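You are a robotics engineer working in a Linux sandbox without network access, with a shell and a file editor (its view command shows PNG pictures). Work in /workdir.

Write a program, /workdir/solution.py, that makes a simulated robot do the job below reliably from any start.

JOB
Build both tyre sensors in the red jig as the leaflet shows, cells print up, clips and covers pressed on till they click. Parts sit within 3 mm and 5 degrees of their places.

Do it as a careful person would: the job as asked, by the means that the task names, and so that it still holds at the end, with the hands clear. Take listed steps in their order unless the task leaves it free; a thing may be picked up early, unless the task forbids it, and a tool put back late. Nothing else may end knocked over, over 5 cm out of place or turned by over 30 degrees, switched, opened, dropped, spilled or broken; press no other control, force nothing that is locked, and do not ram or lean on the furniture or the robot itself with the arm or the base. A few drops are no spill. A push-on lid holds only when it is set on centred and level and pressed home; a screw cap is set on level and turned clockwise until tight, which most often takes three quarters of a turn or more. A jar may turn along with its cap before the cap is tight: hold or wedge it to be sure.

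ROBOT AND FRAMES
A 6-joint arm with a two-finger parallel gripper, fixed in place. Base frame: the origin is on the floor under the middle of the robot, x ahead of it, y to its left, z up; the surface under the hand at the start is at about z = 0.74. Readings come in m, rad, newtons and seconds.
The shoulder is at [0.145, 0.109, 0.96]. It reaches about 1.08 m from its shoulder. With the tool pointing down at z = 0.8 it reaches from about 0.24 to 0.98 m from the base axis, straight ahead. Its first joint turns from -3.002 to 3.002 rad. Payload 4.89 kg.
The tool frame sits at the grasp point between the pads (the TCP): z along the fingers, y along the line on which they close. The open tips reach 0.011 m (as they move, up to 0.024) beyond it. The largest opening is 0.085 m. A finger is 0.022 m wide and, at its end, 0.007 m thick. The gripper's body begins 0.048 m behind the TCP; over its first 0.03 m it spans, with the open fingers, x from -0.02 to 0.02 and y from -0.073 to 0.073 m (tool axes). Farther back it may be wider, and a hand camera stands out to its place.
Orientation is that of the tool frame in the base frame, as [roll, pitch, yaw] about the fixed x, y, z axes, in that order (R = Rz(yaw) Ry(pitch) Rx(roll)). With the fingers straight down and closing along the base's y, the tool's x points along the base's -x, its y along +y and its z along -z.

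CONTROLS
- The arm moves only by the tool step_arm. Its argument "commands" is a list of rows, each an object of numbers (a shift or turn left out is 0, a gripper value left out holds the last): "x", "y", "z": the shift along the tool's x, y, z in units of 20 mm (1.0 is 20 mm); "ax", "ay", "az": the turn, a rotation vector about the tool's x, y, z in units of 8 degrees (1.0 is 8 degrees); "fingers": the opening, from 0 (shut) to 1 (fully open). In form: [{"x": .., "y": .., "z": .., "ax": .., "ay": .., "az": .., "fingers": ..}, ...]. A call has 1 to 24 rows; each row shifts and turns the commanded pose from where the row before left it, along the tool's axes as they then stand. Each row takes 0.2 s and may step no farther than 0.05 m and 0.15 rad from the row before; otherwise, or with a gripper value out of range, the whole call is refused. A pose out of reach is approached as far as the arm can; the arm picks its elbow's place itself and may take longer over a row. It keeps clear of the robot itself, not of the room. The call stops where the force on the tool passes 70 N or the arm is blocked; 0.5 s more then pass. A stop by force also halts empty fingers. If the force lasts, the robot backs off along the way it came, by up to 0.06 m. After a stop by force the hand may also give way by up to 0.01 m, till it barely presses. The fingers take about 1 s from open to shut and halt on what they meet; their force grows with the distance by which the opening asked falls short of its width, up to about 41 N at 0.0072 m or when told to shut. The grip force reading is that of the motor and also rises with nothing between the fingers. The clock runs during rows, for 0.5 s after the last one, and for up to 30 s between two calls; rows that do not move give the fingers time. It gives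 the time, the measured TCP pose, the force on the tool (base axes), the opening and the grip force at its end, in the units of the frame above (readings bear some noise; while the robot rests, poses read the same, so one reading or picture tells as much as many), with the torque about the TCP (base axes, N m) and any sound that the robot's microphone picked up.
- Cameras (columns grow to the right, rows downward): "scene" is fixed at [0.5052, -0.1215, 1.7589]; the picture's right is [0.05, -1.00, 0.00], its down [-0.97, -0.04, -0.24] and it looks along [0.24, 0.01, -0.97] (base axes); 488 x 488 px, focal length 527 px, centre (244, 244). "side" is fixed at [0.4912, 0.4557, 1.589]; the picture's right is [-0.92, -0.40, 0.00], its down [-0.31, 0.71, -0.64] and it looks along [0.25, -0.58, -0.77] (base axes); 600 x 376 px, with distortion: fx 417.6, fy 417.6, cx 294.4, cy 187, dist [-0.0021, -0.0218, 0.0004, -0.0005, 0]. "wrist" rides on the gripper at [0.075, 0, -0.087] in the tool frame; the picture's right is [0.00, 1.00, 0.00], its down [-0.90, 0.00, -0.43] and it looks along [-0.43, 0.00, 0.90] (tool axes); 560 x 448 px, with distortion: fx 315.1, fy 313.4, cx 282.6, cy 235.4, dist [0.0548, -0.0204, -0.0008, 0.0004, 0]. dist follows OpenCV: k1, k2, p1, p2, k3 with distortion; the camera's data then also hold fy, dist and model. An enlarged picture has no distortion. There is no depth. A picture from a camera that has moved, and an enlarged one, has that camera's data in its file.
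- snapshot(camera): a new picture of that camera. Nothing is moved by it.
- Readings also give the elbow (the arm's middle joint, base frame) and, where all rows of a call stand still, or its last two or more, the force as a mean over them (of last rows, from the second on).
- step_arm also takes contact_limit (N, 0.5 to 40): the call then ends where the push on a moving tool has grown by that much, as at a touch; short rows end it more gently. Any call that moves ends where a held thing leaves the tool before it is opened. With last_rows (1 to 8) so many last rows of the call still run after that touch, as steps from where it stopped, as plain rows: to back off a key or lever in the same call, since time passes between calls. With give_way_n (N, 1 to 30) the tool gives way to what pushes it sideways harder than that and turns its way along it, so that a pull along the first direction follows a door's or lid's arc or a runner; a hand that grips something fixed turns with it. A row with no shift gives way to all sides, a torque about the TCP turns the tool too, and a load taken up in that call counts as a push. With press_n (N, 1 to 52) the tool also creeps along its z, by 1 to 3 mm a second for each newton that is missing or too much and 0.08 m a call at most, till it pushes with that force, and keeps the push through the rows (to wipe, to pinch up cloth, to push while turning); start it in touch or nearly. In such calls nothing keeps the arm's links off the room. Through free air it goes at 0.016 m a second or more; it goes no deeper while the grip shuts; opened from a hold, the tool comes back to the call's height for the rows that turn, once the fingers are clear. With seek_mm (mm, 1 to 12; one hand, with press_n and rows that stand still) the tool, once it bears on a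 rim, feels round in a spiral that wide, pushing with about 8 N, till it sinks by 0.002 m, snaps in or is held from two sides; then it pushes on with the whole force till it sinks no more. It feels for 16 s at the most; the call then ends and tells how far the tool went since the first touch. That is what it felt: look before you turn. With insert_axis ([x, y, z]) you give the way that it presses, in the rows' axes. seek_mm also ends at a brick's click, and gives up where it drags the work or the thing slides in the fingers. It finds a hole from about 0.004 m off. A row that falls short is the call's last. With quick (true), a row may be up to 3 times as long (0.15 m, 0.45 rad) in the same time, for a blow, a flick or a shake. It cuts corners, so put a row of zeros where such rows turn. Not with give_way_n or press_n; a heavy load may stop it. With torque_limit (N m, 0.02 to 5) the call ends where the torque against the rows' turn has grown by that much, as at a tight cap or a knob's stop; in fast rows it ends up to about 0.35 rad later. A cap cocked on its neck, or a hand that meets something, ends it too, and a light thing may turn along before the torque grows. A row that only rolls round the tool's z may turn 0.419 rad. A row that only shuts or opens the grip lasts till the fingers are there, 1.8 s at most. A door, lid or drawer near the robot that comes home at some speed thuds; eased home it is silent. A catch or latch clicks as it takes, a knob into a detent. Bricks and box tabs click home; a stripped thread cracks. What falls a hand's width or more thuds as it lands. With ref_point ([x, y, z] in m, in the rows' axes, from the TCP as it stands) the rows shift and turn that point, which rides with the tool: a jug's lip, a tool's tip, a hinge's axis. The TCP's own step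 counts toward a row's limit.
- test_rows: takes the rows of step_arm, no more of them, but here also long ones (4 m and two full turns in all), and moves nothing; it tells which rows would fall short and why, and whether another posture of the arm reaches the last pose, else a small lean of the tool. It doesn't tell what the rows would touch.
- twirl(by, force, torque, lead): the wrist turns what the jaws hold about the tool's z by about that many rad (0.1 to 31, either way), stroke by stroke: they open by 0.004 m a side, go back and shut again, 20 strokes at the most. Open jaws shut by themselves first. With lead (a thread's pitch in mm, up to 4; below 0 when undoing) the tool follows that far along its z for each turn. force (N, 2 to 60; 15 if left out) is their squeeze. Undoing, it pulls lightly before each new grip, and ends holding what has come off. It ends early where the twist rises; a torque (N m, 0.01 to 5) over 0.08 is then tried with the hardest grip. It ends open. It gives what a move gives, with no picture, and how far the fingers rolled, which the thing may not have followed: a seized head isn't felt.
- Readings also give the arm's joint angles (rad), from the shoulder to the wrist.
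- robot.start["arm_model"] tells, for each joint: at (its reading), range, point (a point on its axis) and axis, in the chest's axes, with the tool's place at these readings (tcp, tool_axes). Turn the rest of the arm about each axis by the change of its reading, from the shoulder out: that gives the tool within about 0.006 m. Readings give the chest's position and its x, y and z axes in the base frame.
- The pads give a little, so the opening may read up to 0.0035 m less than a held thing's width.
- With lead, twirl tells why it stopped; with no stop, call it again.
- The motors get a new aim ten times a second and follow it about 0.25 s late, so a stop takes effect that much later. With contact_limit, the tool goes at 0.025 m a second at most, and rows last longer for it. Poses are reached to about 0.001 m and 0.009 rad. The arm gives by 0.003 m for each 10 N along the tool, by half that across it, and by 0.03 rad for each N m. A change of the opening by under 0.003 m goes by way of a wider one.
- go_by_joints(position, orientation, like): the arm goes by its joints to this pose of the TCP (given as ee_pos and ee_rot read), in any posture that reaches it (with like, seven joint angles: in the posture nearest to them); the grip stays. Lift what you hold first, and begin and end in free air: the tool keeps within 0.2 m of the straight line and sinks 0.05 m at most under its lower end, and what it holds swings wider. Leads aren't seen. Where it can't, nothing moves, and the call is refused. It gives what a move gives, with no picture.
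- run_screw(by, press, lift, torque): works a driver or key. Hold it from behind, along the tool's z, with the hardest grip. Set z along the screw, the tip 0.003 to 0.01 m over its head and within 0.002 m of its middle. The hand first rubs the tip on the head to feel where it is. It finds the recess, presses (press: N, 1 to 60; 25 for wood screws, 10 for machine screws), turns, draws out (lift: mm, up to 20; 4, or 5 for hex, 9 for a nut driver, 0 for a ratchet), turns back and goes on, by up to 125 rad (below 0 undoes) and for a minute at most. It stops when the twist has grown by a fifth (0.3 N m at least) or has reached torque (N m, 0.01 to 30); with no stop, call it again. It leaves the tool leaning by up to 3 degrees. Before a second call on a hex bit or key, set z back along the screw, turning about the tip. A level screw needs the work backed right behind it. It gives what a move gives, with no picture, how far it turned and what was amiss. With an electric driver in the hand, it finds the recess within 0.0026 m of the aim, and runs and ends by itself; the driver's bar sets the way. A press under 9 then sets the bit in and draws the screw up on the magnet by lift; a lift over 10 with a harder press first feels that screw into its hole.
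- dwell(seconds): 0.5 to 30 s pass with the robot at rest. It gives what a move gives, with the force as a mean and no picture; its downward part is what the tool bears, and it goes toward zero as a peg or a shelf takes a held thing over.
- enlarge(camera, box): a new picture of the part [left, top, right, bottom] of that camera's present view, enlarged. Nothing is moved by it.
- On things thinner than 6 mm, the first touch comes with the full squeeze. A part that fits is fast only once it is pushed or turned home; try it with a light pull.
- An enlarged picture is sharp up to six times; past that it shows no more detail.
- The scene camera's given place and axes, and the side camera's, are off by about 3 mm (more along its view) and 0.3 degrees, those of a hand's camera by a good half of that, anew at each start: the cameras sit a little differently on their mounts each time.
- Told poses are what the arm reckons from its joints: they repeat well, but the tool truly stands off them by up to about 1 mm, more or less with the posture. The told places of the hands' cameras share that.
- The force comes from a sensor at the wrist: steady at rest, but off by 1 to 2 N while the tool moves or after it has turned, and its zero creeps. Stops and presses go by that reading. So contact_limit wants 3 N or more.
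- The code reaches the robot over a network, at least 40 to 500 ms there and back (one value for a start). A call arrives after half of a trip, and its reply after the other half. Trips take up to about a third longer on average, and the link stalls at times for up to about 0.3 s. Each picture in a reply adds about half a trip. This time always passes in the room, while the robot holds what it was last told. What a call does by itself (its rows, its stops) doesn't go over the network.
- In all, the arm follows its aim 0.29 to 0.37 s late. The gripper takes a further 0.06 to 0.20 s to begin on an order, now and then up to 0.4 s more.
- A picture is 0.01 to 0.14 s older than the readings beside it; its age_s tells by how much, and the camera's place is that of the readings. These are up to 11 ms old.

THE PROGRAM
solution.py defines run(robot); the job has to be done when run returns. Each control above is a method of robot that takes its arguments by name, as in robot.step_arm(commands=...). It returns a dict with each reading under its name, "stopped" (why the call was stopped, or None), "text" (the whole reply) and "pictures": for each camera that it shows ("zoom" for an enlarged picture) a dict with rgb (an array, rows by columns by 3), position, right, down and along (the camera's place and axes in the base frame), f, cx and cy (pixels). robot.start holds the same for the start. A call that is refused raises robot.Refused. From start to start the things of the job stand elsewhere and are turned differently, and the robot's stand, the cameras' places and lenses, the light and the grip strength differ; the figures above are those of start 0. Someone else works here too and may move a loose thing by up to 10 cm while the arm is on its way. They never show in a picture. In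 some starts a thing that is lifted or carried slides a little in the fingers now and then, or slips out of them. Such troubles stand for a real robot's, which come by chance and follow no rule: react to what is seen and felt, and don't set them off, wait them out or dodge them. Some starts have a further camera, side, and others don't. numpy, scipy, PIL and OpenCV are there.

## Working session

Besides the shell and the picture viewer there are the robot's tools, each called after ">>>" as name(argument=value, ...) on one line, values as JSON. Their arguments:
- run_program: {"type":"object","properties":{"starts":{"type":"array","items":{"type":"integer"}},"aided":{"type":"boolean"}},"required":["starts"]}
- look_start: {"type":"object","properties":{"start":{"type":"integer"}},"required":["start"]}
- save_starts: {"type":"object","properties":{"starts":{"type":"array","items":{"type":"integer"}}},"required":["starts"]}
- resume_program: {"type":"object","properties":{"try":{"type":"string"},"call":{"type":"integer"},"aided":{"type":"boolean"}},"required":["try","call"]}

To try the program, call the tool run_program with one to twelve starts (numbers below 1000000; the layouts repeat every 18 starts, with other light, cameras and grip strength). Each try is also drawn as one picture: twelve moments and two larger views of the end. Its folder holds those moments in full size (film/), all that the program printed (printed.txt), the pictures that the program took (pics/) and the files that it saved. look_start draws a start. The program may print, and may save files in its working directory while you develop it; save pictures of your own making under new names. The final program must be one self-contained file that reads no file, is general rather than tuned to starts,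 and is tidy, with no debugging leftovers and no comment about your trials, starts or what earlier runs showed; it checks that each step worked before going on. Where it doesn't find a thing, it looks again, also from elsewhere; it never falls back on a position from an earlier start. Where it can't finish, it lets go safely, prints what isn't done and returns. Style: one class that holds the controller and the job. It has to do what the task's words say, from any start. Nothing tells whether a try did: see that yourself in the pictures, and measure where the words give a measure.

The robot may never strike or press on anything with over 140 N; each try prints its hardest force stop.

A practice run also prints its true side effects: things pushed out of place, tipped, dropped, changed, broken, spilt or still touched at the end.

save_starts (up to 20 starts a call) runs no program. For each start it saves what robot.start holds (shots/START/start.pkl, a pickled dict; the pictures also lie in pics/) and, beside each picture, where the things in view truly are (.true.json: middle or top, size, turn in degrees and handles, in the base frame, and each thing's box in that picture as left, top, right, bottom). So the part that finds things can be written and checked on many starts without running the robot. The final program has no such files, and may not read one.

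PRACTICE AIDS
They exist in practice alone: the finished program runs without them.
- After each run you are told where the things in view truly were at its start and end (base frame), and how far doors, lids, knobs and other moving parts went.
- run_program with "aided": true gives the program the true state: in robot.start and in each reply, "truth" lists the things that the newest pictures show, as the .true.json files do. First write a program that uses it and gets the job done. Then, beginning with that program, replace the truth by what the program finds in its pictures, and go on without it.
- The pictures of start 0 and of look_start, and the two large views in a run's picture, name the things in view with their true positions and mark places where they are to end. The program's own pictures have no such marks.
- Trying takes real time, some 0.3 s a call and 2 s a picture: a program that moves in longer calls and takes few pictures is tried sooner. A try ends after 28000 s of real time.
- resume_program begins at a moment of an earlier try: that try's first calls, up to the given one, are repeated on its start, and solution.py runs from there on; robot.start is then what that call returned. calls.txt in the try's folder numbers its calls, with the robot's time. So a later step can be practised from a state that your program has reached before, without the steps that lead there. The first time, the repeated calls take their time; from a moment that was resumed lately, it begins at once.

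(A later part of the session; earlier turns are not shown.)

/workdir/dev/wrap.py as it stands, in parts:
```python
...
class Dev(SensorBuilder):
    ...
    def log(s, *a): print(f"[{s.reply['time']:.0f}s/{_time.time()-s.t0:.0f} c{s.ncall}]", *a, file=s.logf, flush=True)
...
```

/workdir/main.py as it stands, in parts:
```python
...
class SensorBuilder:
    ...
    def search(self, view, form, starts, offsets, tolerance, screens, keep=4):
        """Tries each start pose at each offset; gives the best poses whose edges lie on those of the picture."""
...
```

```bash
cd /workdir && sed -n 820,1220p main.py
```

```text
    def brightness(self, view, pose, xs, ys, z):
        """Grey values at a grid of points on a part."""
        pixels = self.project(view, apply(pose, grid(xs, ys, [z]))).astype(np.float32)
        return cv2.remap(view.soft, pixels[None], None, cv2.INTER_LINEAR)[0].mean(1) ** 2

    def read_print(self, view, name, pose):
        """Turns a pose so that it agrees with the print on a cell or a cover, or with the slots in the stand."""
        if name not in ("cell", "cover", "stand") or pose[2, 2] ** 2 < 0.5:
            return pose
        middle = frame(KINDS[name].shape.middle)
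        over, round_ = (middle @ turn(axis, 180) @ inv(middle) for axis in "xz")
        if name == "stand":
            ends = [self.brightness(view, pose, side * 54 + span(4, 0.5), (-23, -21, -19, 19, 21, 23), 12) for side in (1, -1)]
            return pose if np.percentile(ends[0], 15) < np.percentile(ends[1], 15) else pose @ round_
        pose = pose if pose[2, 2] > 0 else pose @ over
        if name == "cell":
            face = self.brightness(view, pose, span(7.5, 0.25), span(7.5, 0.25), 5)
            return pose if np.mean(face < 0.72 * np.median(face)) > 0.02 else pose @ over
        upper, lower = (self.brightness(view, pose, span(24, 0.3), side * np.arange(0.5, 9, 0.3), 11) for side in (1, -1))
        if np.mean(np.r_[upper, lower] > 1.8 * np.median(np.r_[upper, lower])) < 0.04:
            return pose @ over
        return pose if upper.mean() > lower.mean() else pose @ round_

    # ------------------------------------------------------------ finding the things

    def named(self, *names):
        return [thing for thing in self.things if thing.name in names]

    def loose(self, name):
        return [thing for thing in self.named(name) if not thing.seated]

    @staticmethod
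    def tones(view):
        logs = np.log(cv2.GaussianBlur(view.rgb.astype(np.float32), (0, 0), 0.7) + 6)
        return np.dstack([logs[..., 0] - logs[..., 1], logs[..., 2] - logs[..., 1], logs[..., 1]])

    def mat_tone(self, view):
        """The tone of the green bench mat in the whole view of a camera."""
        tones = self.tones(view)
        greenish = (tones[..., 0] < -0.08) & (tones[..., 1] < 0.08)
        return np.median(tones[greenish], 0) if greenish.mean() > 0.02 else np.float32([-0.22, -0.14, 4.75])

    def tone_masks(self, view):
        """Sorts the pixels by their colour against that of the bench mat nearby, whatever the light."""
        if view.masks is None:
            tones = self.tones(view) - self.mat_tones[view.camera]
            mat = (np.abs(tones) < [0.13, 0.16, 0.7]).all(2).astype(np.float32)[..., None]
            sums = cv2.resize(np.dstack([tones * mat, mat]), None, fx=1 / 8, fy=1 / 8, interpolation=cv2.INTER_AREA)
            sums = cv2.GaussianBlur(sums, (0, 0), 4)
            tones -= cv2.resize(sums[..., :3] / (sums[..., 3:] + 0.01), tuple(map(int, view.size)))
            view.masks = {name: cv2.inRange(tones, low, high) for name, (low, high) in TONES.items()}
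            plain = view.masks["mat"] | view.masks["red"] | view.masks["wood"]
            view.masks["other"] = cv2.morphologyEx(~plain, cv2.MORPH_OPEN, np.ones((3, 3), np.uint8))
        return view.masks

    def silhouette(self, view, points, grow=0.0):
        mask = np.zeros(view.rgb.shape[:2], np.uint8)
        hull = cv2.convexHull(np.clip(self.project(view, points), -5000, 5000).astype(np.int32))
        cv2.fillConvexPoly(mask, hull, 255)
        width = 2 * grow * view.f / np.linalg.norm(np.mean(points, 0) - view.pose[:3, 3])
        cv2.polylines(mask, [hull], True, 255, int(np.clip(width, 1, 500)))
        return mask

    def arm_mask(self, view):
        """The pixels that the robot may cover."""
        mask = np.zeros(view.rgb.shape[:2], np.uint8)
        if view.camera == "wrist":
            v, u = np.indices(mask.shape)[:, ::4, ::4]
            points = self.on_level(view, np.c_[u.ravel(), v.ravel()], self.bench)
            covered = hidden(points, view.pose[:3, 3], view.screens, 3 * MM).reshape(u.shape)
            return cv2.resize(covered.astype(np.uint8) * 255, mask.shape[::-1], interpolation=cv2.INTER_NEAREST)
        joints = np.array(self.reply["joint angles"])[self.real_joints]
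        places = self.forward(joints[None])[2][0]
        for pair in zip(places, places[1:]):
            mask |= self.silhouette(view, np.array(pair), 0.1)
        return mask | self.silhouette(view, apply(self.tool, hand(round(self.opening)).corners), 0.01)

    def blobs(self, view, mask, height, smallest, largest, join=3 * MM):
        """Outlines, on the plane at a height over the bench, of the patches of a mask with an area in bounds (mm²)."""
        pixel = np.linalg.norm(self.on_level(view, view.size / 2, self.bench) - view.pose[:3, 3]) / view.f
        mask = cv2.morphologyEx(mask, cv2.MORPH_CLOSE, np.ones((2 * max(1, round(join / pixel / 2)) + 1,) * 2, np.uint8))
        found = []
        for contour in cv2.findContours(cv2.dilate(mask, np.ones((2, 2), np.uint8)), cv2.RETR_EXTERNAL, cv2.CHAIN_APPROX_NONE)[0]:
            points = self.on_level(view, contour[:, 0] - 0.5, self.bench + height)
            flat = (points[:, :2] / MM).astype(np.float32)
            area = cv2.contourArea(flat)
            if smallest < area < largest:
                middle, sides, _ = cv2.minAreaRect(flat)
                found.append(Record(points=points, area=area, sides=sorted(sides),
                                    middle=np.r_[np.array(middle) * MM, self.bench + height]))
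        return sorted(found, key=lambda blob: -blob.area)

    def add(self, name, pose):
        self.things.append(Record(name=name, pose=pose, seated=False))
        return self.things[-1]

    def forget(self, thing):
        self.things = [other for other in self.things if other is not thing]

    def lose(self, thing):
        """Forgets a part, but for the places near which it is likely to be."""
        self.forget(thing)
        self.built = {step: other for step, other in self.built.items() if other is not thing}
        self.hints = [(thing.name, point) for point in (middle_of(thing), *((self.jig.pose @ nest)[:3, 3] for nest in NESTS))]

    def missing(self, name):
        return len(self.named(name)) < (2 if name in PARTS else 1)

    def all_found(self):
        return not any(map(self.missing, KINDS))

    def find_furniture(self, view):
        """Finds the bench's outline, the jig, the parts stand and the leaflet, where they are not yet known."""
        masks = self.tone_masks(view)
        mats = [blob.points[:, :2] for blob in self.blobs(view, masks["mat"], 0, 2e4, 1e7)]
        if mats:
            known = [] if self.bench_outline is None else [self.bench_outline]
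            self.bench_outline = cv2.convexHull(np.concatenate(mats + known).astype(np.float32))[:, 0]
        for name, length, width in (("jig", 240, 92), ("stand", 150, 84)):
            for blob in self.blobs(view, masks[KINDS[name].tone], 8 * MM, 0.4 * length * width, 1.5 * length * width, 8 * MM):
                if self.missing(name) and np.allclose(blob.sides, (width, length), atol=25) and self.on_bench(blob.middle):
                    close = self.look(view.camera, blob.points, 15 * MM)
                    fit = self.identify(close, name, blob.middle, 15)
                    if fit.quality > self.POOR_FIT:
                        self.add(name, self.read_print(close, name, fit.pose))
        self.jig = next(iter(self.named("jig")), None)
        if self.jig and self.missing("leaflet"):
            self.find_leaflet(view, masks)

    def find_leaflet(self, view, masks):
        """The leaflet's foot is the long straight edge of the white sheet that is next to the jig."""
        sheets = self.blobs(view, masks["white"] & ~self.arm_mask(view), 0, 2e4, 1e7, 12 * MM)
        jig = self.jig.pose[:3, 3]
        feet = []
        for sheet in sheets:
            corners = cv2.approxPolyDP(cv2.convexHull(sheet.points[:, :2].astype(np.float32)), 0.006, True)[:, 0]
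            feet += [(np.linalg.norm((a + b) / 2 - jig[:2]), a, b) for a, b in zip(corners, np.roll(corners, -1, 0))
                     if 0.38 < np.linalg.norm(b - a) < 0.46]
        if feet:
            distance, a, b = min(feet, key=lambda foot: foot[0])
            back = unit(b - a)[::-1] * [1, -1]
            back = back if back @ (a - jig[:2]) > 0 else -back
            if distance < 0.35:
                self.add("leaflet", frame([*(a + b) / 2, self.bench]) @ turn("z", np.arctan2(back[1], back[0]) / DEG))

    def on_bench(self, point, margin=0.0):
        return self.bench_outline is not None and cv2.pointPolygonTest(
            self.bench_outline, (float(point[0]), float(point[1])), True) > margin

    def coverage(self, view, name, pose):
        """The share of a thing's outline that shows its colour."""
        place = self.silhouette(view, apply(pose, KINDS[name].shape.corners)) > 0
        return (self.tone_masks(view)[KINDS[name].tone][place] > 0).sum() / max(1, place.sum())

    def credible(self, view, name, fit, least):
        """Whether a fit is sure by its edges alone, or at least so good and of the right colour."""
        return fit.quality > self.SURE_FIT or (fit.quality > least and self.coverage(view, name, fit.pose) > 0.15)

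    def find_parts(self, view, by_colour=True):
        """Adds the parts in a picture that are not yet known, going by their colours or else by any odd patch."""
        covered = self.arm_mask(view)
        for thing in self.named("leaflet") if by_colour else self.named("leaflet", "jig"):
            covered |= self.silhouette(view, apply(thing.pose, KINDS[thing.name].shape.corners), 3 * MM)
        for name, (height, smallest, largest) in BLOB_SIZES.items():
            what = KINDS[name]
            mask = self.tone_masks(view)[what.tone if by_colour else "other"] & ~covered
            alike = [name] if by_colour and what.tone != "grey" else PARTS
            for blob in self.blobs(view, mask, height * MM, smallest if by_colour else max(smallest, 130), largest):
                if (self.missing(name) and not self.taken(blob.middle, *alike, share=0.9 if blob.area < 100 else 0.6)
                        and self.on_bench(blob.middle, 10 * MM) and blob.sides[1] < 3 * what.shape.radius / MM):
                    self.examine(view.camera, name, blob.middle, 6 + 0.35 * what.shape.radius / MM, by_colour)

    def taken(self, point, *names, share=0.6):
        """Whether a known thing of one of these names lies at a place, within a share of its radius."""
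        return any(np.linalg.norm((middle_of(thing) - point)[:2]) < share * KINDS[thing.name].shape.radius
                   for thing in self.named(*names))

    def examine(self, camera, name, point, reach, likely=False):
        """Takes a close picture of a place and adds the part of that name, if one lies within `reach` mm.

        What a fixed camera leaves in doubt becomes a hint for the hand's camera.
        """
        if any(seen[:2] == (camera, name) and np.linalg.norm((seen[2] - point)[:2]) < 0.5 * reach * MM for seen in self.examined):
            return
        self.examined.append((camera, name, point))
        form = KINDS[name].shape
        view = self.look(camera, point[None], form.radius + reach * MM)
        point = self.sighted(view, point, 5 * MM)
        fit = self.identify(view, name, point, reach)
        sure = False
        if self.credible(view, name, fit, self.POOR_FIT):
            point, pose = apply(fit.pose, form.middle), self.read_print(view, name, fit.pose)
            if self.taken(point, name) or (name == "cover" and pose[2, 2] < 0 and self.is_shell(view, fit.pose)):
                return
            refuted = camera != "wrist" and any(np.linalg.norm(point - place) < 15 * MM for place in self.empty_places)
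            likely, sure = True, fit.quality > self.FAIR_FIT and not refuted
        if likely and self.viewpoint(point) is not None:
            if sure:
                self.add(name, pose)
            elif camera != "wrist":
                self.hints.append((name, point))

    def is_shell(self, view, pose):
        """Whether the outline of a cover without print is that of a shell."""
        base = frame([*pose[:2, 3], self.support(pose[:3, 3])]) @ frame(rotation=level(pose)[:3, :3])
        fits = [self.fit_near(view, KINDS["shell"].shape, base @ turn("z", heading), 4, 2, (5, 5, 0.5, 0.5, 0.5, 5), view.screens)
                for heading in (0, 180)]
        return max(fit.quality for fit in fits) > self.FAIR_FIT

    def viewpoint(self, point):
        """A tool pose from which the hand's camera overlooks a place."""
        spot = frame([*point[:2], self.bench + 15 * MM])
        tools = np.array([spot @ turn("z", heading) @ turn("y", lean) @ shift(z=65) @ DOWN
                          for heading in range(0, 360, 45) for lean in (0, -20, -40)])
        costs = self.posture_costs(tools)
        for index in np.argsort(costs)[:np.isfinite(costs).sum()]:
            if self.room(hand(FULL_OPENING), tools[index], self.named("leaflet"), 0.02) > 0.01:
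                return tools[index]
        return None

    def search_near(self, name, point):
        """Searches the surroundings of a place for a part, with the hand's camera."""
        pose = self.viewpoint(point)
        if pose is not None:
            self.look_from(pose)
            self.find_parts(self.look("wrist"))
            if self.missing(name):
                self.examine("wrist", name, point, 50 if name == "cell" else 25)

    def look_from(self, pose):
        self.rise()
        self.set_fingers(FULL_OPENING)
        self.travel(pose)
        self.examined = []

    def survey(self, camera):
        """Searches a camera's view, whole and then piece by piece, until all things are found."""
        view = self.look(camera)
        self.find_furniture(view)
        if not self.jig:
            return
        self.find_parts(view)
        areas = [apply(stand.pose, KINDS["stand"].shape.corners) for stand in self.named("stand")]
        for corner in product((0.3, 0.05, 0.55), repeat=2):
            areas.append(self.on_level(view, (np.array(corner) + [[0, 0], [0.4, 0.4]]) * view.size, self.bench))
        pieces = []
        for points in areas:
            if any(map(self.missing, PARTS)) and self.on_bench(points.mean(0), -0.05):
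                pieces.append(self.look(camera, points, 10 * MM))
                self.find_parts(pieces[-1])
        for piece in pieces:
            self.find_parts(piece, by_colour=False)

    def lookout(self, reach, heading, height):
        """A pose of the hand, pointing down, given round the arm's base and over the bench."""
        base = self.arm.points[0]
        return frame([base[0], base[1], self.bench + height]) @ turn("z", heading) @ frame([reach, 0, 0]) @ DOWN

    def find(self):
        """Looks, from ever more places, until all things are found."""
        rounds = [(self.fixed_cameras, None), (self.fixed_cameras, self.lookout(0.42, 45, 0.25))]
        rounds += [(["wrist"], self.lookout(0.66, heading, 0.2)) for heading in (0, -28, 28)]
        self.examined = []
        for cameras, pose in rounds:
            if pose is not None and not self.all_found():
                self.look_from(pose)
            for camera in cameras:
                if not self.all_found():
                    self.survey(camera)
            while self.hints:
                name, point = self.hints.pop(0)
                if self.missing(name) and not self.taken(point, name):
                    self.search_near(name, point)

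    def stand_clear(self):
        """Takes the hand away from the work and out of the fixed cameras' view."""
        if self.held:
            self.put_away()
        self.look_from(self.lookout(0.42, -50, 0.25))

    # ------------------------------------------------------------ calibration

    def calibrate(self):
        """Learns where the hand's camera truly sits: it views the jig from several sides, then the fingers touch it."""
        form = KINDS["jig"].shape
        views, pose, reach, rises = [], self.jig.pose, 12, (-5, 0, 5)
        for nest, heading in ((1, 0), (1, -90), (0, 90), (0, 0)):
            self.travel(frame((pose @ NESTS[nest])[:3, 3]) @ turn("z", heading) @ shift(z=55) @ DOWN)
            views.append(self.look("wrist", apply(pose @ NESTS[nest], ring(90, 50, 0)), 18 * MM))
            fit = max((self.fit_near(views[-1], form, shift(z=rise) @ pose, reach, 2, (5, 5, 6, 0.5, 0.5, 2), views[-1].screens)
                       for rise in rises), key=lambda one: one.quality)
            reach, rises = 6, (0,)
            if fit.quality < 0.4:
                raise Trouble("the jig is not where it seemed to be")
            views[-1].seen, pose = fit.pose, fit.pose
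        pose, mount = self.reconcile(views, pose, self.mount @ self.corrections["wrist"])

        self.set_fingers(0)
        spot = frame((pose @ NESTS[0])[:3, 3]) @ turn("z", 90) @ DOWN @ shift(z=-tip(0))
        self.go(shift(z=9) @ spot)
        if not self.sink(spot[2, 3] - 8 * MM):
            raise Trouble("the fingers did not meet the jig")
        deeper = self.tool[2, 3] - spot[2, 3]
        self.rise()
        self.corrections["wrist"] = inv(self.mount) @ frame([0, 0, -deeper]) @ mount
        self.settle_on(frame([0, 0, deeper]) @ pose)
        self.calibrated = True

    def reconcile(self, views, jig, mount):
        """The level pose of the jig and the camera's mount that best explain the edges in all views."""
        sights = []
        for view in views:
            edges = self.measure_edges(view, KINDS["jig"].shape, view.seen, view.screens, 0.2 * MM)
            found = apply(inv(view.pose), edges.points + edges.across * edges.offset[:, None])
            sights.append((view.told @ inv(self.mount), apply(inv(view.seen), edges.points), found,
                           edges.across @ view.pose[:3, :3], np.sqrt(self.weigh(edges, 0.2 * MM))))

        def poses(values):
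            return (shift(*values[:3]) @ level(jig) @ turn("z", values[3]),
                    mount @ shift(*values[4:7]) @ turn("xyz", values[7:]))

        def misfit(values):
            errors = [values[2:3] / 6, values[4:] / [2, 2, 2, 0.25, 0.25, 0.25]]
            new_jig, new_mount = poses(values)
            for tool, points, found, across, weights in sights:
                local = apply(inv(tool @ new_mount) @ new_jig, points)
                errors.append(((local * found[:, 2:] / local[:, 2:] - found) * across).sum(1) * weights)
            return np.concatenate(errors)

        return poses(least_squares(misfit, np.zeros(10)).x)

    def settle_on(self, jig):
        """Moves all that the fixed cameras saw, and their places, so that they agree with the measured jig."""
        change = jig @ inv(level(self.jig.pose))
        for thing in self.things:
            thing.pose = change @ thing.pose
        told = self.cameras["scene"].told
        self.corrections["scene"] = inv(told) @ change @ told @ self.corrections["scene"]
        self.jig.pose = jig
        self.bench = jig[2, 3]

    # ------------------------------------------------------------ choosing a grip

    def fits_between(self, name, grip, pose, others, clearance, spare):
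        """Whether the fingers can close on, or open from, a part at a pose without meeting anything else."""
        tool = pose @ grip.pose
        for opening in (grip.width + 0.6, min(FULL_OPENING, grip.width + spare)):
            form = hand(opening)
            if apply(tool, form.corners)[:, 2].min() < self.bench + 0.8 * MM:
                return False
            if gap(form, tool, KINDS[name].shape, pose, MM) < 0 or self.room(form, tool, others, clearance) < clearance:
                return False
        return self.room(form, tool, self.named("leaflet"), 0.01) > 0.008

    def posture_costs(self, tools):
        """What speaks against each of some tool poses; infinite where the arm cannot work there."""
        lean = slant(-tools[:, 2, 2])
        costs = np.full(len(tools), np.inf)
        upright = np.flatnonzero(lean < self.MAX_LEAN)
        if len(upright):
            joints, reached = self.solve(tools[upright])
            reached &= self.solve(shift(z=50) @ tools[upright])[1]
            reached &= self.forward(joints)[2][:, 2:5, 2].min(1) > self.bench + 0.11
            strain = 4 * np.maximum(0, 0.6 - joints[:, 2]) + 0.15 * np.abs(joints[:, 5]) + 3 * np.maximum(0, np.abs(joints[:, 5]) - 2.6)
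            costs[upright] = np.where(reached, strain + (lean[upright] / 30) ** 2, np.inf)
        return costs

    def plan(self, thing, goals, seating):
        """The best grip that takes a part from where it lies to one of some poses, or None."""
        what = KINDS[thing.name]
        others = [other for other in self.things if other is not thing and other.name != "leaflet"]
        options = grips(thing.name)
        poses = np.array([grip.pose for grip in options])
        picks = np.array([self.posture_costs(thing.pose @ twin @ poses) for twin in what.twins])
        for failed in self.failed_grasps:
            steps = inv(failed) @ thing.pose @ np.array(what.twins)[:, None] @ poses
            picks += 3 * ((np.linalg.norm(steps[..., :3, 3], axis=-1) < 6 * MM) & (np.abs(steps[..., 1, 1]) > 0.95))
        useful = np.flatnonzero(np.isfinite(picks).any(0))
        puts = np.full((len(goals), len(options)), np.inf)
        drops = np.full(puts.shape, what.drop)
        for goal, put, drop in zip(goals, puts, drops):
            tools = goal @ poses[useful]
            if seating:
                put[useful] = slant(-tools[:, 2, 2]) / 8 - poses[useful, :3, 0] @ what.watch
            else:
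                lowest = [(hand(options[index].width).corners @ tool[2, :3]).min() + tool[2, 3] for index, tool in zip(useful, tools)]
                drop[useful] = np.maximum(0, (self.bench - np.array(lowest)) / MM + 1.5)
                put[useful] = np.where(drop[useful] < 28, drop[useful] / 6 + askew(thing.name, goal) / 25, np.inf)
                tools[:, 2, 3] += drop[useful] * MM
            put[useful] += self.posture_costs(tools)
        costs = np.array([grip.cost for grip in options]) + picks[:, None] + puts
        order = zip(*np.unravel_index(np.argsort(costs, axis=None)[:np.isfinite(costs).sum()], costs.shape))

        @lru_cache(maxsize=None)
        def can_put(goal, index):
            above = shift(z=drops[goal, index]) @ goals[goal]
            return self.fits_between(thing.name, options[index], above, others, 0.3 * MM, 5)

        @lru_cache(maxsize=None)
        def pick_room(twin, index):
```

```bash
cd /workdir && sed -n 1220,1609p main.py
```

```text
        def pick_room(twin, index):
            """The widest spare opening (mm) with which the fingers reach the part, and what a narrow one costs."""
            found = None
            for clearance, spare, penalty in ((0.3 * MM, 3, 4), (1.0 * MM, 5, 1.5), (2 * MM, 9, 0)):
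                if not self.fits_between(thing.name, options[index], thing.pose @ what.twins[twin], others, clearance, spare):
                    break
                found = spare, penalty
            return found

        best = None
        for twin, goal, index in order:
            if best and costs[twin, goal, index] > best.cost:
                break
            if pick_room(twin, index) and can_put(goal, index):
                spare, penalty = pick_room(twin, index)
                if best is None or costs[twin, goal, index] + penalty < best.cost:
                    best = Record(grip=options[index], twin=what.twins[twin], goal=goals[goal], drop=drops[goal, index],
                                  spare=spare, seating=seating, cost=costs[twin, goal, index] + penalty)
        return best

    def free_spot(self, thing):
        """The nearest place on the bench with room all round and well within reach."""
        spots = self.arm.points[0] * [1, 1, 0] + grid(np.arange(400, 800, 20), span(500, 20), [self.bench / MM])
        radius = np.linalg.norm((spots - self.arm.points[0])[:, :2], axis=1)
        spots = np.array([spot for spot in spots[(radius > 0.5) & (radius < 0.76)] if self.on_bench(spot, 0.06)])
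        edges = np.concatenate([apply(other.pose, KINDS[other.name].shape.points[::5])
                                for other in self.things if other is not thing])
        free = np.array([np.linalg.norm(edges[:, :2] - spot[:2], axis=1).min() for spot in spots])
        return spots[np.argmin(np.linalg.norm(spots - thing.pose[:3, 3], axis=1) + 10 * np.maximum(0, 0.1 - free))]

    def choose(self, thing, seat):
        """A plan that seats a part or, where that cannot be done well, lays it down in a better way; or None."""
        what = KINDS[thing.name]
        direct = None if seat is None else self.plan(thing, [seat], True)
        if direct and direct.cost < min(grip.cost for grip in grips(thing.name)) + 7:
            return direct
        spot = self.free_spot(thing)
        off = askew(thing.name, thing.pose)
        in_the_open = np.linalg.norm((spot - middle_of(thing))[:2]) < 35 * MM
        if direct and off < 10 and in_the_open:
            return direct
        upright = what.rests[:1] + (what.tipping if off > 30 else [])
        halfway = [rest for rest in what.rests[1:] if askew(thing.name, rest) < off - 30]
        as_it_is = [] if in_the_open else grounded(what.shape, [frame(rotation=thing.pose[:3, :3])])
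        for attitudes in (upright, as_it_is, halfway):
            goals = [frame(spot) @ turn("z", heading) @ attitude for heading in range(0, 360, 60) for attitude in attitudes]
            detour = self.plan(thing, goals, False) if goals else None
            if detour:
                return direct if direct and direct.cost < detour.cost + 3 else detour
        return direct

    # ------------------------------------------------------------ picking up

    def measure_lying(self, thing):
        """Measures a part with the hand's camera; forgets it if it is not there."""
        form = KINDS[thing.name].shape
        view = self.look("wrist", apply(thing.pose, form.corners), 10 * MM)
        centre = apply(thing.pose, form.middle)
        screens = self.screens(view, centre, thing)
        spin = 0 if len(KINDS[thing.name].twins) > 1 else 8
        fit = self.fit_near(view, form, thing.pose, 7, spin, (5, 5, 0.4, 0.5, 0.5, 5 if spin else 0.1), screens)
        if fit.quality < self.SURE_FIT or askew(thing.name, fit.pose) > 45:
            fit = max(fit, self.identify(view, thing.name, centre, 12, thing), key=self.merit)
        if not self.credible(view, thing.name, fit, self.FAIR_FIT):
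            self.lose(thing)
            self.empty_places.append(centre)
            raise Trouble(f"the {thing.name} is not where it was")
        thing.pose = self.read_print(view, thing.name, fit.pose)

    def plan_drag(self, thing):
        """A tool pose with the shut fingers on top of a part, and the way that takes the part into the open; or None."""
        form = KINDS[thing.name].shape
        others = [other for other in self.things if other is not thing]
        points = apply(thing.pose, form.points)
        around = np.array([turn("z", heading)[:3, 0] for heading in range(0, 360, 30)])

        def roominess(way):
            rooms = [self.room(form, frame(way * share + [0, 0, 6 * MM]) @ thing.pose, others, 0.02) for share in (0.2, 0.5, 1)]
            return sum(rooms) if self.on_bench(middle_of(thing) + way, 0.04) else -1

        for way, aside in product(sorted(around * 25 * MM, key=roominess, reverse=True)[:4], (0, 0.35, 0.7)):
            spot = middle_of(thing) + unit(way) * aside * form.radius
            beneath = np.linalg.norm((points - spot)[:, :2], axis=1) < 13 * MM
            spot[2] = points[beneath, 2].max(initial=spot[2])
            tools = np.array([frame(spot) @ turn("z", heading) @ turn("y", lean) @ DOWN @ shift(z=-tip(0))
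                              for heading in range(0, 360, 30) for lean in (0, -25)])
            costs = self.posture_costs(tools)
            for tool in tools[np.argsort(costs)[:np.isfinite(costs).sum()]]:
                if all(self.room(hand(0), frame(way * share) @ tool, others, MM) > 0.5 * MM for share in (0, 0.5, 1)):
                    return tool, way
        return None

    def drag(self, thing):
        """Draws a part that cannot be gripped where it lies a little way along, under the finger tips."""
        plan = self.plan_drag(thing)
        self.lose(thing)
        if plan:
            tool, way = plan
            self.set_fingers(0)
            self.travel(tool)
            self.go(shift(z=8) @ tool, step=15 * MM)
            self.sink(tool[2, 3] - 5 * MM)
            self.follow([self.tool] * 4 + [frame(way) @ self.tool], 2.5 * MM, press_n=6.0, insert_axis=self.downward())
            self.rise()

    def pick(self, thing, seat):
        """Grips a part and lifts it; gives the plan for it."""
        plan = self.choose(thing, seat)
        for _ in range(4):
            above = thing.pose @ plan.twin @ plan.grip.pose if plan else self.viewpoint(middle_of(thing))
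            if above is None:
                raise Trouble(f"the {thing.name} is out of reach")
            self.rise()
            self.set_fingers(max(plan.grip.width + 9, 45) if plan else FULL_OPENING)
            self.travel(above)
            self.measure_lying(thing)
            plan = self.choose(thing, seat)
            failures = sum(np.linalg.norm((failed[:3, 3] - middle_of(thing))[:2]) < 20 * MM for failed in self.failed_grasps)
            if plan is None or failures > 1:
                self.failed_grasps = []
                self.drag(thing)
                raise Trouble(f"no way to grip the {thing.name} where it lay")
            way, rotvec = difference(above, thing.pose @ plan.twin @ plan.grip.pose)
            if np.linalg.norm(rotvec) < 20 * DEG and np.linalg.norm(way) < 30 * MM:
                break
        thing.pose = thing.pose @ plan.twin
        grasp = thing.pose @ plan.grip.pose
        self.set_fingers(plan.grip.width + plan.spare)
        self.travel(grasp)
        self.go(shift(z=16) @ grasp, step=15 * MM)
        self.settle(shift(z=14) @ grasp, [0, 0, tip(plan.grip.width) * MM])
        self.failed_grasps.append(grasp)
        if self.sink(grasp[2, 3] - 0.2 * MM, 5.0) and self.tool[2, 3] > grasp[2, 3] + 1.2 * MM:
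            raise Trouble(f"the fingers met something on the way to the {thing.name}")
        self.set_fingers(0)
        if not -4.5 < self.opening - plan.grip.width < 2.5:
            self.set_fingers(max(self.opening, plan.grip.width) + plan.spare)
            raise Trouble(f"the fingers missed the {thing.name}")
        pose = inv(self.tool) @ thing.pose
        pose[1, 3] = inv(plan.grip.pose)[1, 3]
        self.held = Record(thing=thing, pose=pose, width=plan.grip.width)
        self.rise()
        self.failed_grasps = []
        return plan

    def measure_held(self, view):
        """Measures how the part now sits in the fingers."""
        name = self.held.thing.name
        form = KINDS[name].shape
        expected = self.tool @ self.held.pose
        pinch = apply(self.tool, [0, 0, (tip(self.held.width) - 2) * MM])
        slack = (3, 0.7, 0.5, 1, 5, 0.1 if len(KINDS[name].twins) > 1 else 2)
        best = None
        for reach, step, swing in ((1.5, 0.5, 4), (7, 1.0, 40)):
            angle = step * MM / form.radius / DEG
            starts = [about(pinch, self.tool[:3, 1] * value * DEG) @ expected for value in span(swing, angle)]
            offsets = grid(span(reach, step), span(0.6, 0.6), span(0.7 * reach, step)) @ self.tool[:3, :3].T
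            for pose in self.search(view, form, starts, offsets, 0.7 * step * MM, view.screens, keep=3):
                fit = self.refine(view, form, pose, slack, view.screens, self.tool, expected if reach < 2 else None)
                best = fit if best is None or fit.quality > best.quality else best
            if best and best.quality > self.SURE_FIT:
                break
            slack = (3, 0.7, 3, *slack[3:])
        if best is None or best.quality < 0.45:
            raise Trouble(f"the {name} cannot be made out in the fingers")
        self.held.pose = inv(self.tool) @ best.pose

    # ------------------------------------------------------------ putting down

    def seat(self, name, nest):
        """Where a part belongs."""
        shell = self.built.get(("shell", nest)) if name != "shell" else None
        return (shell.pose if shell else self.jig.pose @ NESTS[nest]) @ KINDS[name].seat

    def measure_jig(self, view, nest):
        """Measures the jig, and the shell in one of its nests, as the arm in this posture sees them."""
        members = [thing for thing in self.things if thing.seated]
        shell = self.built.get(("shell", nest))
        shown = [self.jig] + ([shell] if shell else [])
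        form = combined([(KINDS[thing.name].shape, inv(self.jig.pose) @ thing.pose) for thing in shown])
        form.middle = NESTS[nest][:3, 3]
        screens = self.screens(view, apply(self.jig.pose, form.middle), *shown)
        fit = self.fit_near(view, form, self.jig.pose, 1.5, 0, (1, 1, 0.6, 0.05, 0.05, 0.2), screens)
        if fit.quality > self.POOR_FIT:
            change = fit.pose @ inv(self.jig.pose)
            for thing in [self.jig] + members:
                thing.pose = change @ thing.pose
        if shell:
            fit = self.refine(view, KINDS["shell"].shape, shell.pose, (0.2, 0.2, 0.05, 0.05, 0.05, 0.3), screens)
            if fit.quality > self.FAIR_FIT:
                shell.pose = fit.pose

    def line_up(self, name, nest):
        """Measures the held part and its seat in one picture; gives the tool pose that would seat it."""
        form = KINDS[name].shape
        seat = self.seat(name, nest)
        points = np.r_[apply(self.tool @ self.held.pose, form.corners), apply(seat, form.corners),
                       apply(seat, circle(44, 0))]
        view = self.look("wrist", points, 6 * MM)
        self.measure_held(view)
        self.measure_jig(view, nest)
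        return self.seat(name, nest) @ inv(self.held.pose)

    def let_go(self):
        held, self.held = self.held, None
        held.thing.pose = self.tool @ held.pose
        self.set_fingers(held.width + 5)
        self.rise()

    def lay_down(self, plan):
        """Lays the held part on the bench, to be gripped anew, and looks how it came to lie."""
        thing = self.held.thing
        goal = shift(z=plan.drop) @ plan.goal @ plan.grip.pose
        self.travel(goal)
        self.go(shift(z=12) @ goal, step=15 * MM)
        self.sink(goal[2, 3] - (0 if plan.drop > 2 else 3 * MM))
        self.let_go()
        self.lose(thing)
        self.search_near(*self.hints.pop(0))
        if self.missing(thing.name):
            raise Trouble(f"the {thing.name} did not stay where it was laid")

    def put_away(self):
        """Lays the held part down on a free place, as it hangs in the fingers."""
        thing = self.held.thing
        self.rise()
        thing.pose = self.tool @ self.held.pose
        way = self.free_spot(thing) - middle_of(thing)
        self.travel(frame(way * [1, 1, 0]) @ self.tool)
        self.sink(self.bench)
        self.let_go()
        self.lose(thing)

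    def headroom(self, goal):
        """How far above a tool pose the fingers come to rest on the jig or its parts."""
        for height in np.arange(0, 8, 0.25):
            if self.room(hand(self.held.width), shift(z=height) @ goal, [self.jig, *self.built.values()], MM) > 0:
                return height * MM
        return np.inf

    def insert(self, name, nest):
        """Lowers the held part into its seat, and aims anew if it meets a rim; tells whether it clicked."""
        what = KINDS[name]
        clicks = self.clicks
        self.travel(self.seat(name, nest) @ inv(self.held.pose))
        goal = self.line_up(name, nest)
        self.go(self.raised(goal), step=15 * MM)
        for feel in (False, True, True):
            self.go(shift(z=what.lead + 4) @ goal, step=15 * MM)
            goal = self.line_up(name, nest)
            lowest = goal[2, 3] + self.headroom(goal)
            self.settle(shift(z=what.lead + 1.5) @ goal, apply(self.held.pose, [0, 0, 0]))
            self.sink(goal[2, 3] - 3 * MM)
            if feel and self.clicks == clicks and self.tool[2, 3] > lowest + 1.1 * MM:
                self.press(15.0 if what.clicks else 8.0, seek_mm=3)
            elif what.clicks:
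                self.press(15.0)
            if self.clicks > clicks or self.tool[2, 3] < lowest + 1.1 * MM:
                self.let_go()
                return self.clicks > clicks
        raise Trouble(f"the {name} does not go into its seat")

    def press_home(self, name, nest):
        """Presses a clip or a cover with the tips of the shut fingers; tells whether it clicked."""
        clicks = self.clicks
        top = self.seat(name, nest) @ frame([0, 0, KINDS[name].shape.high[2]]) @ DOWN @ shift(z=-tip(0))
        tools = np.array([top, top @ turn("z", 180)])
        top = tools[np.argmin(self.posture_costs(tools))]
        self.set_fingers(0)
        self.travel(top)
        self.go(shift(z=8) @ top, step=15 * MM)
        self.sink(top[2, 3] - 3 * MM)
        for force in (25.0, 45.0):
            if self.clicks == clicks:
                self.press(force)
        self.rise()
        return self.clicks > clicks

    def sits(self, view, thing, nest):
        """Measures a part in a picture of its nest; tells whether it is in its seat."""
        form = KINDS[thing.name].shape
        seat = self.seat(thing.name, nest)
        spin = 0 if thing.name == "cell" else 4
        fit = self.fit_near(view, form, seat, 2.5, spin, (1, 1, 1, 3, 3, 3 if spin else 0.1),
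                            self.screens(view, seat[:3, 3], thing))
        thing.pose = self.read_print(view, thing.name, fit.pose) if thing.name == "cell" else fit.pose
        return fit.quality > self.FAIR_FIT and self.is_in(thing, seat)

    @staticmethod
    def is_in(thing, seat, slack=1.0):
        """Whether a part, as last seen, is in a seat."""
        way, rotvec = difference(seat, thing.pose)
        return (np.linalg.norm(way[:2]) < 2.2 * MM * slack and abs(way[2]) < 1.0 * MM * slack
                and slant(thing.pose[2, 2]) < 3 * slack and (thing.name == "cell" or abs(rotvec[2]) < 4.5 * DEG * slack))

    def check(self, thing, nest):
        """Looks at a part that was let go in its seat, from a second side if in doubt; tells whether it sits."""
        shell = self.seat("shell", nest)
        points = apply(shell, KINDS["shell"].shape.corners if thing.name == "shell" else ring(92, 50, 5))
        self.set_fingers(FULL_OPENING if thing.name == "cover" else 60)
        for second in (False, True):
            if second:
                tools = np.array([shell @ turn("z", heading) @ shift(z=45) @ DOWN for heading in (45, 135, 225, 315)])
                self.travel(tools[np.argmin(self.posture_costs(tools))])
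            view = self.look("wrist", points, 4 * MM)
            thing.pose = self.seat(thing.name, nest)
            self.measure_jig(view, nest)
            if self.sits(view, thing, nest):
                return True
        return False

    # ------------------------------------------------------------ the job

    def under_valve(self, nest):
        """The loose parts that the valve of a shell in this nest would keep the fingers from."""
        valve = apply(self.seat("shell", nest), [0, 57 * MM, 0])
        return [thing for name in PARTS[1:] for thing in self.loose(name)
                if np.linalg.norm((apply(thing.pose, KINDS[name].shape.points) - valve)[:, :2], axis=1).min() < 30 * MM]

    def place(self, name, nest):
        """One try at a step of the leaflet; it may go into moving a part to where it can be gripped better."""
        if name == "shell" and self.under_valve(nest):
            self.lay_down(self.pick(self.under_valve(nest)[0], None))
            return
        if not self.loose(name):
            raise Trouble(f"no {name} was found")
        seat = self.seat(name, nest)
        thing = min(self.loose(name), key=lambda other: (self.room(KINDS[name].shape, other.pose, [self.jig], 1.0) // 0.01,
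                                                         np.linalg.norm(other.pose[:3, 3] - seat[:3, 3])))
        clicked = False
        if not self.is_in(thing, seat, 2.0):
            plan = self.pick(thing, seat)
            if not plan.seating:
                self.lay_down(plan)
                return
            clicked = self.insert(name, nest)
        if KINDS[name].clicks and not clicked:
            clicked = self.press_home(name, nest)
        if not self.check(thing, nest):
            if not clicked:
                self.lose(thing)
                raise Trouble(f"the {name} does not sit right")
            thing.pose = self.seat(name, nest)
        thing.seated, thing.doubtful = True, KINDS[name].clicks and not clicked
        self.built[name, nest] = thing

    def take_stock(self):
        """Finds anew everything that is loose."""
        if self.calibrated:
            self.stand_clear()
        self.things = [thing for thing in self.things if thing.seated or (thing is self.jig and self.calibrated)]
        self.jig = next(iter(self.named("jig")), None)
        self.find()
        if not self.jig:
            raise Trouble("the jig was not found")
        if not self.calibrated:
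            self.calibrate()

    def undone(self):
        return [step for step in STEPS if step not in self.built]

    def run(self):
        tries = Counter()
        fresh = False
        while self.undone() and tries[self.undone()[0]] < self.TRIES:
            name, nest = self.undone()[0]
            tries[name, nest] += 1
            try:
                if not fresh:
                    self.take_stock()
                    fresh = True
                self.place(name, nest)
            except (Trouble, self.robot.Refused) as trouble:
                print(f"{name} {nest + 1}: {trouble}")
                fresh = False
        self.finish()

    def finish(self):
        """Leaves the hand empty and clear of the work, and tells what is not done."""
        try:
            self.stand_clear()
        except (Trouble, self.robot.Refused) as trouble:
            print(f"While clearing the hand: {trouble}")
        undone = [f"{name} {nest + 1}" for name, nest in self.undone()]
        undone += [f"the click of {name} {nest + 1}" for (name, nest), thing in self.built.items() if thing.doubtful]
        print("Not done: " + ", ".join(undone) if undone else "Both sensors are built.")


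def run(robot):
    SensorBuilder(robot).run()
```

```bash
cd /workdir && cat dev/wrap.py && cat dev/drop.py && cat dev/ed.py && cat sm.sh lg.sh && ls runs
```

```text
# ======================= development wrapper =======================
import warnings as _w; _w.filterwarnings('ignore', message='Gimbal')
import time as _time, pickle as _pickle, traceback as _tb, os as _os
np.set_printoptions(precision=2, suppress=True, linewidth=200)
def _d(a, b):
    w, r = difference(a, b); return f"{w/MM}{r/DEG}"
def _p(T):
    return f"{(T[:3,3]/MM).round(1)}{Rotation.from_matrix(T[:3,:3]).as_euler('xyz',degrees=True).round(1)}"
RESUME = None; RESTOCK = False
class Dev(SensorBuilder):
    def __init__(s, robot):
        s.logf = open('log.txt', 'w'); s.nv = 0; s.t0 = _time.time(); s.lastview = None; s.ncall = 0
        _os.makedirs('v', exist_ok=True); _os.makedirs('st', exist_ok=True)
        if RESUME:
            import base64, zlib
            vars(s).update(_pickle.loads(zlib.decompress(base64.b64decode(RESUME)))); s.robot = robot; s.t0 = _time.time()
            for v in s.cameras.values(): v.rgb = np.zeros((*v.size[::-1], 3), np.uint8)
            s.send([{"z": 0.0}])
        else: super().__init__(robot)
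    def dump(s):
        d = {k: x for k, x in vars(s).items() if k not in ('robot','logf','lastview','fits','goal','igoal','once')}
        d['reply'] = {k:x for k,x in s.reply.items() if k not in('pictures','truth')}
        d['cameras'] = {k: Record(**{a: (None if a in ('rgb','soft','edges','masks') else b) for a, b in vars(v).items()}) for k, v in s.cameras.items()}
        _pickle.dump(d, open(f'st/{s.ncall}.pkl', 'wb'))
    def take_stock(s):
        s.log('=== STOCK'); s.dump()
        if RESUME and not getattr(s, 'once', 0) and not RESTOCK: s.once = 1; return
        try: super().take_stock()
        except Trouble as e: s.log('TROUBLE', e); raise
    def log(s, *a): print(f"[{s.reply['time']:.0f}s/{_time.time()-s.t0:.0f} c{s.ncall}]", *a, file=s.logf, flush=True)
    def send(s, rows, **o):
        aim = s.goal if getattr(s,'goal',None) is not None else s.tool; s.ncall += 1
        try: return super().send(rows, **o)
        finally:
            r = s.reply
            extra = [l for l in r['text'].split('\n') if l.split(':')[0] not in ('time','ee_pos','ee_rot','ft_force','moment','opening','grip_force','joint angles','elbow','chest position','chest axes','mean force',"joints allow a turn about the tool's z of")]
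            s.log('   mv', len(rows), {k:v for k,v in o.items() if k!='insert_axis'} or '', (s.tool[:3,3]/MM).round(1), 'err', (s.tool[:3,3]-aim[:3,3])/MM, round(np.linalg.norm(difference(aim,s.tool)[1])/DEG,2), 'F', r['ft_force'], 'op', round(s.opening,1), ' | '.join('STOP' if 'as much as was asked' in e else e[:160] for e in extra))
    def follow(s, poses, *a, **k):
        s.goal = poses[-1] if len(poses) else None
        try: return super().follow(poses, *a, **k)
        finally: s.goal = None
    def look(s, camera, points=None, margin=0.0):
        s.flush(); s.ncall += 1
        v = super().look(camera, points, margin); s.nv += 1; v.id = s.nv; v.draw = []; s.lastview = v
        v.state = _pickle.dumps(dict(things=s.things, held=s.held, jig=s.jig, built=s.built, tool=s.tool, bench=s.bench, opening=s.opening, fingers=s.fingers, reply={k:x for k,x in s.reply.items() if k not in('pictures','truth')}, bench_outline=s.bench_outline))
        return v
    def flush(s):
        v = s.lastview
        if v is None: return
        im = cv2.resize(v.rgb, None, fx=1.5, fy=1.5, interpolation=cv2.INTER_CUBIC)
        for i, (px, txt) in enumerate(v.draw):
            col = [(0,255,255),(255,255,0),(255,0,255),(255,255,255)][i % 4]
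            for u in px: cv2.circle(im, tuple(int(k) for k in np.round(((u+.5)*1.5-.5)*8)), 6, col, -1, cv2.LINE_AA, 3)
            cv2.putText(im, f"{v.id} {txt}", (5, 22+22*i), 0, .7, col, 2)
        cv2.imwrite(f'v/{v.id:03d}.jpg', im[..., ::-1])
        _pickle.dump({k: x for k, x in vars(v).items() if k not in ('soft','edges','draw','masks')}, open(f'v/{v.id:03d}.pkl','wb'))
        s.lastview = None
    def show(s, view, form, pose, txt, screens=None):
        if pose is not None and hasattr(view, 'draw'):
            view.draw.append((s.seen_edges(view, form, pose, view.screens if screens is None else screens)[1], txt))
    def refine(s, view, form, pose, slack, screens, *a, **k):
        f = super().refine(view, form, pose, slack, screens, *a, **k); s.fits.append((f, form, screens, view)); return f
    fits = []
    def best(s, txt):
        if s.fits:
            f, form, screens, view = max(s.fits, key=lambda x: x[0].quality)
            s.show(view, form, f.pose, f'{txt} {f.quality:.2f}', screens); q = sorted((round(x[0].quality,2) for x in s.fits), reverse=True)[:4]; s.fits = []
            return f"v{getattr(view,'id',0)} q{q}"
    def identify(s, view, name, *a, **k):
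        s.fits = []; f = super().identify(view, name, *a, **k)
        s.log('identify', name, view.camera, s.best(name), _p(f.pose) if f.pose is not None else None); return f
    def measure_lying(s, thing):
        b = thing.pose; s.fits = []
        try: super().measure_lying(thing)
        finally: s.log('lying', thing.name, s.best('lying'), _p(thing.pose), 'moved', _d(b, thing.pose))
    def measure_held(s, view):
        b = s.held.pose; s.fits = []
        try: super().measure_held(view)
        finally: s.log('held', s.held.thing.name, s.best('held'), 'moved', _d(b, s.held.pose))
    def measure_jig(s, view, nest):
        sh = s.built.get(('shell', nest)); rel = inv(s.jig.pose)@sh.pose if sh else None
        b = s.jig.pose@NESTS[nest]; s.fits = []; super().measure_jig(view, nest); q = [round(f[0].quality,2) for f in s.fits]; s.best('jig'); s.log('jig', view.id, q, 'moved', _d(b, s.jig.pose@NESTS[nest]), 'shell', _d(rel, inv(s.jig.pose)@sh.pose) if sh else '')
    def reconcile(s, views, jig, mount):
        for f, form, screens, view in s.fits[-4:]: s.log('calib view', round(f.quality,2), _p(f.pose@NESTS[0]))
        s.best('jig'); r = super().reconcile(views, jig, mount); s.log('calib', _p(r[0]), _d(mount, r[1])); return r
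    def settle_on(s, jig):
        s.log('settle', _p(jig), 'from', _p(s.jig.pose), 'cam', _d(EYE, s.corrections['wrist'])); super().settle_on(jig)
    def choose(s, thing, seat):
        t = _time.time(); p = super().choose(thing, seat)
        if p is None: s.log('plan', thing.name, 'NONE', _p(thing.pose)); return p
        s.log('plan', thing.name, 'drop', round(p.drop,1), 'seating' if p.seating else 'REGRASP '+_p(p.goal), 'w', p.grip.width, 'tip', _p(p.grip.pose@shift(z=tip(p.grip.width))), 'spare', p.spare, f'cost {p.cost:.1f} t {_time.time()-t:.1f}'); return p
    def sits(s, view, thing, nest):
        ok = super().sits(view, thing, nest); s.log('CHECK', thing.name, nest, ok, s.best('check'), _d(s.seat(thing.name, nest), thing.pose)); return ok
    def coverage(s, view, name, *a, **k):
        r = super().coverage(view, name, *a, **k); s.log('coverage', name, round(r,2)); return r
    def headroom(s, goal):
        r = super().headroom(goal); s.log('headroom', r/MM); s.igoal = goal; return r
    def let_go(s):
        if getattr(s,'igoal',None) is not None: s.log('LETGO', s.held.thing.name, (apply(s.tool, s.held.pose[:3,3])-apply(s.igoal, s.held.pose[:3,3]))/MM); s.igoal=None
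        super().let_go()
    def add(s, name, pose):
        s.log('add', name, _p(pose)); return super().add(name, pose)
    def place(s, name, nest):
        s.log('=== PLACE', name, nest); s.dump()
        try: return super().place(name, nest)
        except Trouble as e: s.log('TROUBLE', e); raise
    def read_print(s, view, name, pose):
        r = super().read_print(view, name, pose)
        if name == 'cell' and pose[2,2]**2 > .5:
            face = s.brightness(view, pose if pose[2,2] > 0 else pose@frame(KINDS[name].shape.middle)@turn('x',180)@inv(frame(KINDS[name].shape.middle)), span(7.5, 0.25), span(7.5, 0.25), 5); s.log('print', view.camera, view.id, round(float(np.mean(face < 0.72*np.median(face))),3), r[2,2] > 0)
        return r
DEV = Dev
def run(robot):
    d = DEV(robot)
    try: d.run()
    except Exception: d.log(_tb.format_exc()); print(_tb.format_exc()[-600:])
    finally: d.flush()
def _drag(s, thing):
    p = s.plan_drag(thing); s.log('DRAG', thing.name, _p(thing.pose), p and p[1]/MM); SensorBuilder.drag(s, thing)
Dev.drag = _drag

# practice of the recovery: lets each part go once on the way to its seat
class Drop(Dev):
    WHICH = ('board','cell','clip'); REACH = 0.11; CHANCE = 1.0
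    armed = None
    def insert(s, name, nest):
        if not hasattr(s, 'dropped'): s.dropped = set(); s.rng = np.random.default_rng(int(abs(s.cameras['scene'].told[0,3])*1e7))
        if name in s.WHICH and (name, nest) not in s.dropped:
            s.dropped.add((name, nest))
            if s.rng.random() < s.CHANCE:
                goal = s.raised(s.seat(name, nest) @ inv(s.held.pose))
                poses = s.route(s.tool, goal)
                d = np.array([np.linalg.norm((p[:2,3]-goal[:2,3])) for p in poses])
                i = int(np.argmin(np.abs(d - s.rng.uniform(0, min(d[0], s.REACH)))))
                i = min(i, len(poses)-1)
                if i > 6: s.go(*poses[:i-5]); poses = poses[i-5:]; i = 5
                s.armed = max(0, i-1)
                s.follow(poses[:i+2], rest=2)
                s.log('DROPPED', name, nest, 'at', _p(poses[i]))
                s.send([{'fingers': 0.0}, {'z': 0.0}]); s.log('still held?')
        return super().insert(name, nest)
    def send(s, rows, **o):
        if s.armed is not None:
            rows[min(s.armed, len(rows)-1)]['fingers'] = min(1.0, (s.held.width+14)/85); s.armed = None
        return super().send(rows, **o)
DEV = Drop
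s=open('/workdir/main.py').read()
def rep(a,b):
    global s
    assert s.count(a)>=1,a
    s=s.replace(a,b)
def between(a,b,new):
    global s
    i=s.index(a); j=s.index(b,i); s=s[:i]+new+s[j:]
def save(): open('/workdir/main.py','w').write(s)
#!/bin/bash
# summary of a run's logs
for d in /workdir/runs/$1_start*; do echo "## $(basename $d) $(tail -1 $d/log.txt | cut -c1-24)"; grep -E "DROPPED|DRAG|NONE|TROUBLE|REGRASP|Traceback|Error|CHECK.*False|seek_mm" $d/log.txt | cut -c1-${2:-170}; 
python3 - $d/log.txt <<'P'
import sys,re
import numpy as np
out=[]
for l in open(sys.argv[1]):
    m=re.search(r'c(\d+)\] held (\w+) v(\d+) q\[([\d.]+).*moved \[(.*)\]\[(.*)\]',l)
    if m:
        w=np.array(m[5].split(),float); r=np.array(m[6].split(),float)
        if np.abs(w).max()>1.2 or np.abs(r).max()>2 or float(m[4])<0.65: print('  held',m[2],'c'+m[1],'v'+m[3],'q',m[4],w,r)
    m=re.search(r'CHECK (\w+) (\d) True v\d+ q\[([\d.]+).*\] \[(.*)\]\[(.*)\]',l)
    if m: out.append(f"{m[1][:2]}{m[2]}:{m[3]}/{np.abs(np.array(m[4].split(),float)).max():.1f}")
print('  ',' '.join(out), 'snaps', open(sys.argv[1]).read().count('heard: snap'))
P
done
#!/bin/bash
# lg.sh run start from to [width] [exclude]
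awk -v a=$3 -v b=$4 '{match($0,/ c[0-9]+\]/); c=substr($0,RSTART+2,RLENGTH-3)+0} c>=a&&c<=b' /workdir/runs/$1_start$2/log.txt | grep -Ev "${6:-coverage}" | sed -E 's/^\[[0-9]+s\/[0-9]+ //; s/ +/ /g' | cut -c1-${5:-170}
002_start0
003_start1
004_start0
005_start0
008_start0
009_start0
010_start0
011_start0
012_start0
013_start0
014_start0
015_start0
015_start1
015_start2
015_start3
016_start0
016_start1
016_start2
016_start3
017_start12
017_start17
017_start4
017_start5
017_start6
017_start8
018_start1
018_start12
018_start6
018_start7
019_start10
019_start11
019_start13
019_start14
019_start15
019_start16
019_start3
019_start9
020_start18
020_start22
020_start28
020_start33
021_start13
022_start13
023_start19
023_start20
023_start21
023_start23
023_start24
023_start25
```

```bash
cd /workdir && cp main.py dev/main_c5a.py && python3 - <<'P'
import re,glob
import numpy as np
from collections import defaultdict
st=defaultdict(list)
for f in sorted(glob.glob('runs/0[12][0-9]_start*/log.txt')):
    if int(f[5:8])<18: continue
    cur=None
    for l in open(f):
        m=re.search(r'=== PLACE (\w+) (\d)',l)
        if m: cur=m[1]
        m=re.search(r'\] jig (\d+) \[(.*?)\]',l)
        if m and cur:
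            q=[float(x) for x in m[2].split(',')]
            st[cur].append((q[-1],q[-2] if len(q)>1 else None,len(q),f[5:17],m[1]))
for k,v in st.items():
    print(k,len(v),sorted(v,key=lambda x:x[0])[:8])
P
```

```text
shell 133 [(0.7, None, 1, '019_start10/', '21'), (0.72, None, 1, '023_start20/', '22'), (0.72, None, 1, '023_start21/', '29'), (0.72, None, 1, '023_start23/', '20'), (0.74, None, 1, '018_start6/l', '20'), (0.74, None, 1, '018_start7/l', '21'), (0.75, None, 1, '018_start1/l', '31'), (0.75, None, 1, '020_start18/', '78')]
board 137 [(0.51, 0.44, 2, '019_start15/', '31'), (0.59, 0.51, 2, '023_start23/', '43'), (0.63, 0.68, 2, '019_start9/l', '41'), (0.63, 0.69, 2, '020_start28/', '71'), (0.64, 0.7, 2, '019_start9/l', '57'), (0.64, 0.56, 2, '020_start18/', '127'), (0.65, 0.71, 2, '019_start14/', '70'), (0.66, 0.7, 2, '023_start21/', '164')]
cell 120 [(0.74, 0.78, 2, '019_start9/l', '61'), (0.75, 0.69, 2, '019_start15/', '33'), (0.76, 0.67, 2, '019_start14/', '58'), (0.79, 0.81, 2, '020_start28/', '149'), (0.79, 0.79, 2, '020_start28/', '150'), (0.8, 0.83, 2, '019_start10/', '35'), (0.8, 0.61, 2, '019_start15/', '35'), (0.8, 0.81, 2, '020_start28/', '148')]
clip 120 [(0.6, 0.67, 2, '020_start28/', '223'), (0.64, 0.66, 2, '018_start7/l', '53'), (0.64, 0.69, 2, '020_start28/', '163'), (0.67, 0.65, 2, '018_start6/l', '50'), (0.68, 0.64, 2, '019_start15/', '39'), (0.7, 0.71, 2, '019_start9/l', '49'), (0.71, 0.71, 2, '019_start11/', '37'), (0.71, 0.76, 2, '019_start16/', '37')]
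cover 120 [(0.59, 0.7, 2, '023_start23/', '152'), (0.61, 0.79, 2, '023_start20/', '120'), (0.65, 0.81, 2, '020_start28/', '187'), (0.66, 0.74, 2, '018_start1/l', '57'), (0.71, 0.83, 2, '018_start12/', '64'), (0.71, 0.61, 2, '019_start14/', '67'), (0.73, 0.75, 2, '020_start28/', '186'), (0.75, 0.79, 2, '018_start1/l', '75')]
```

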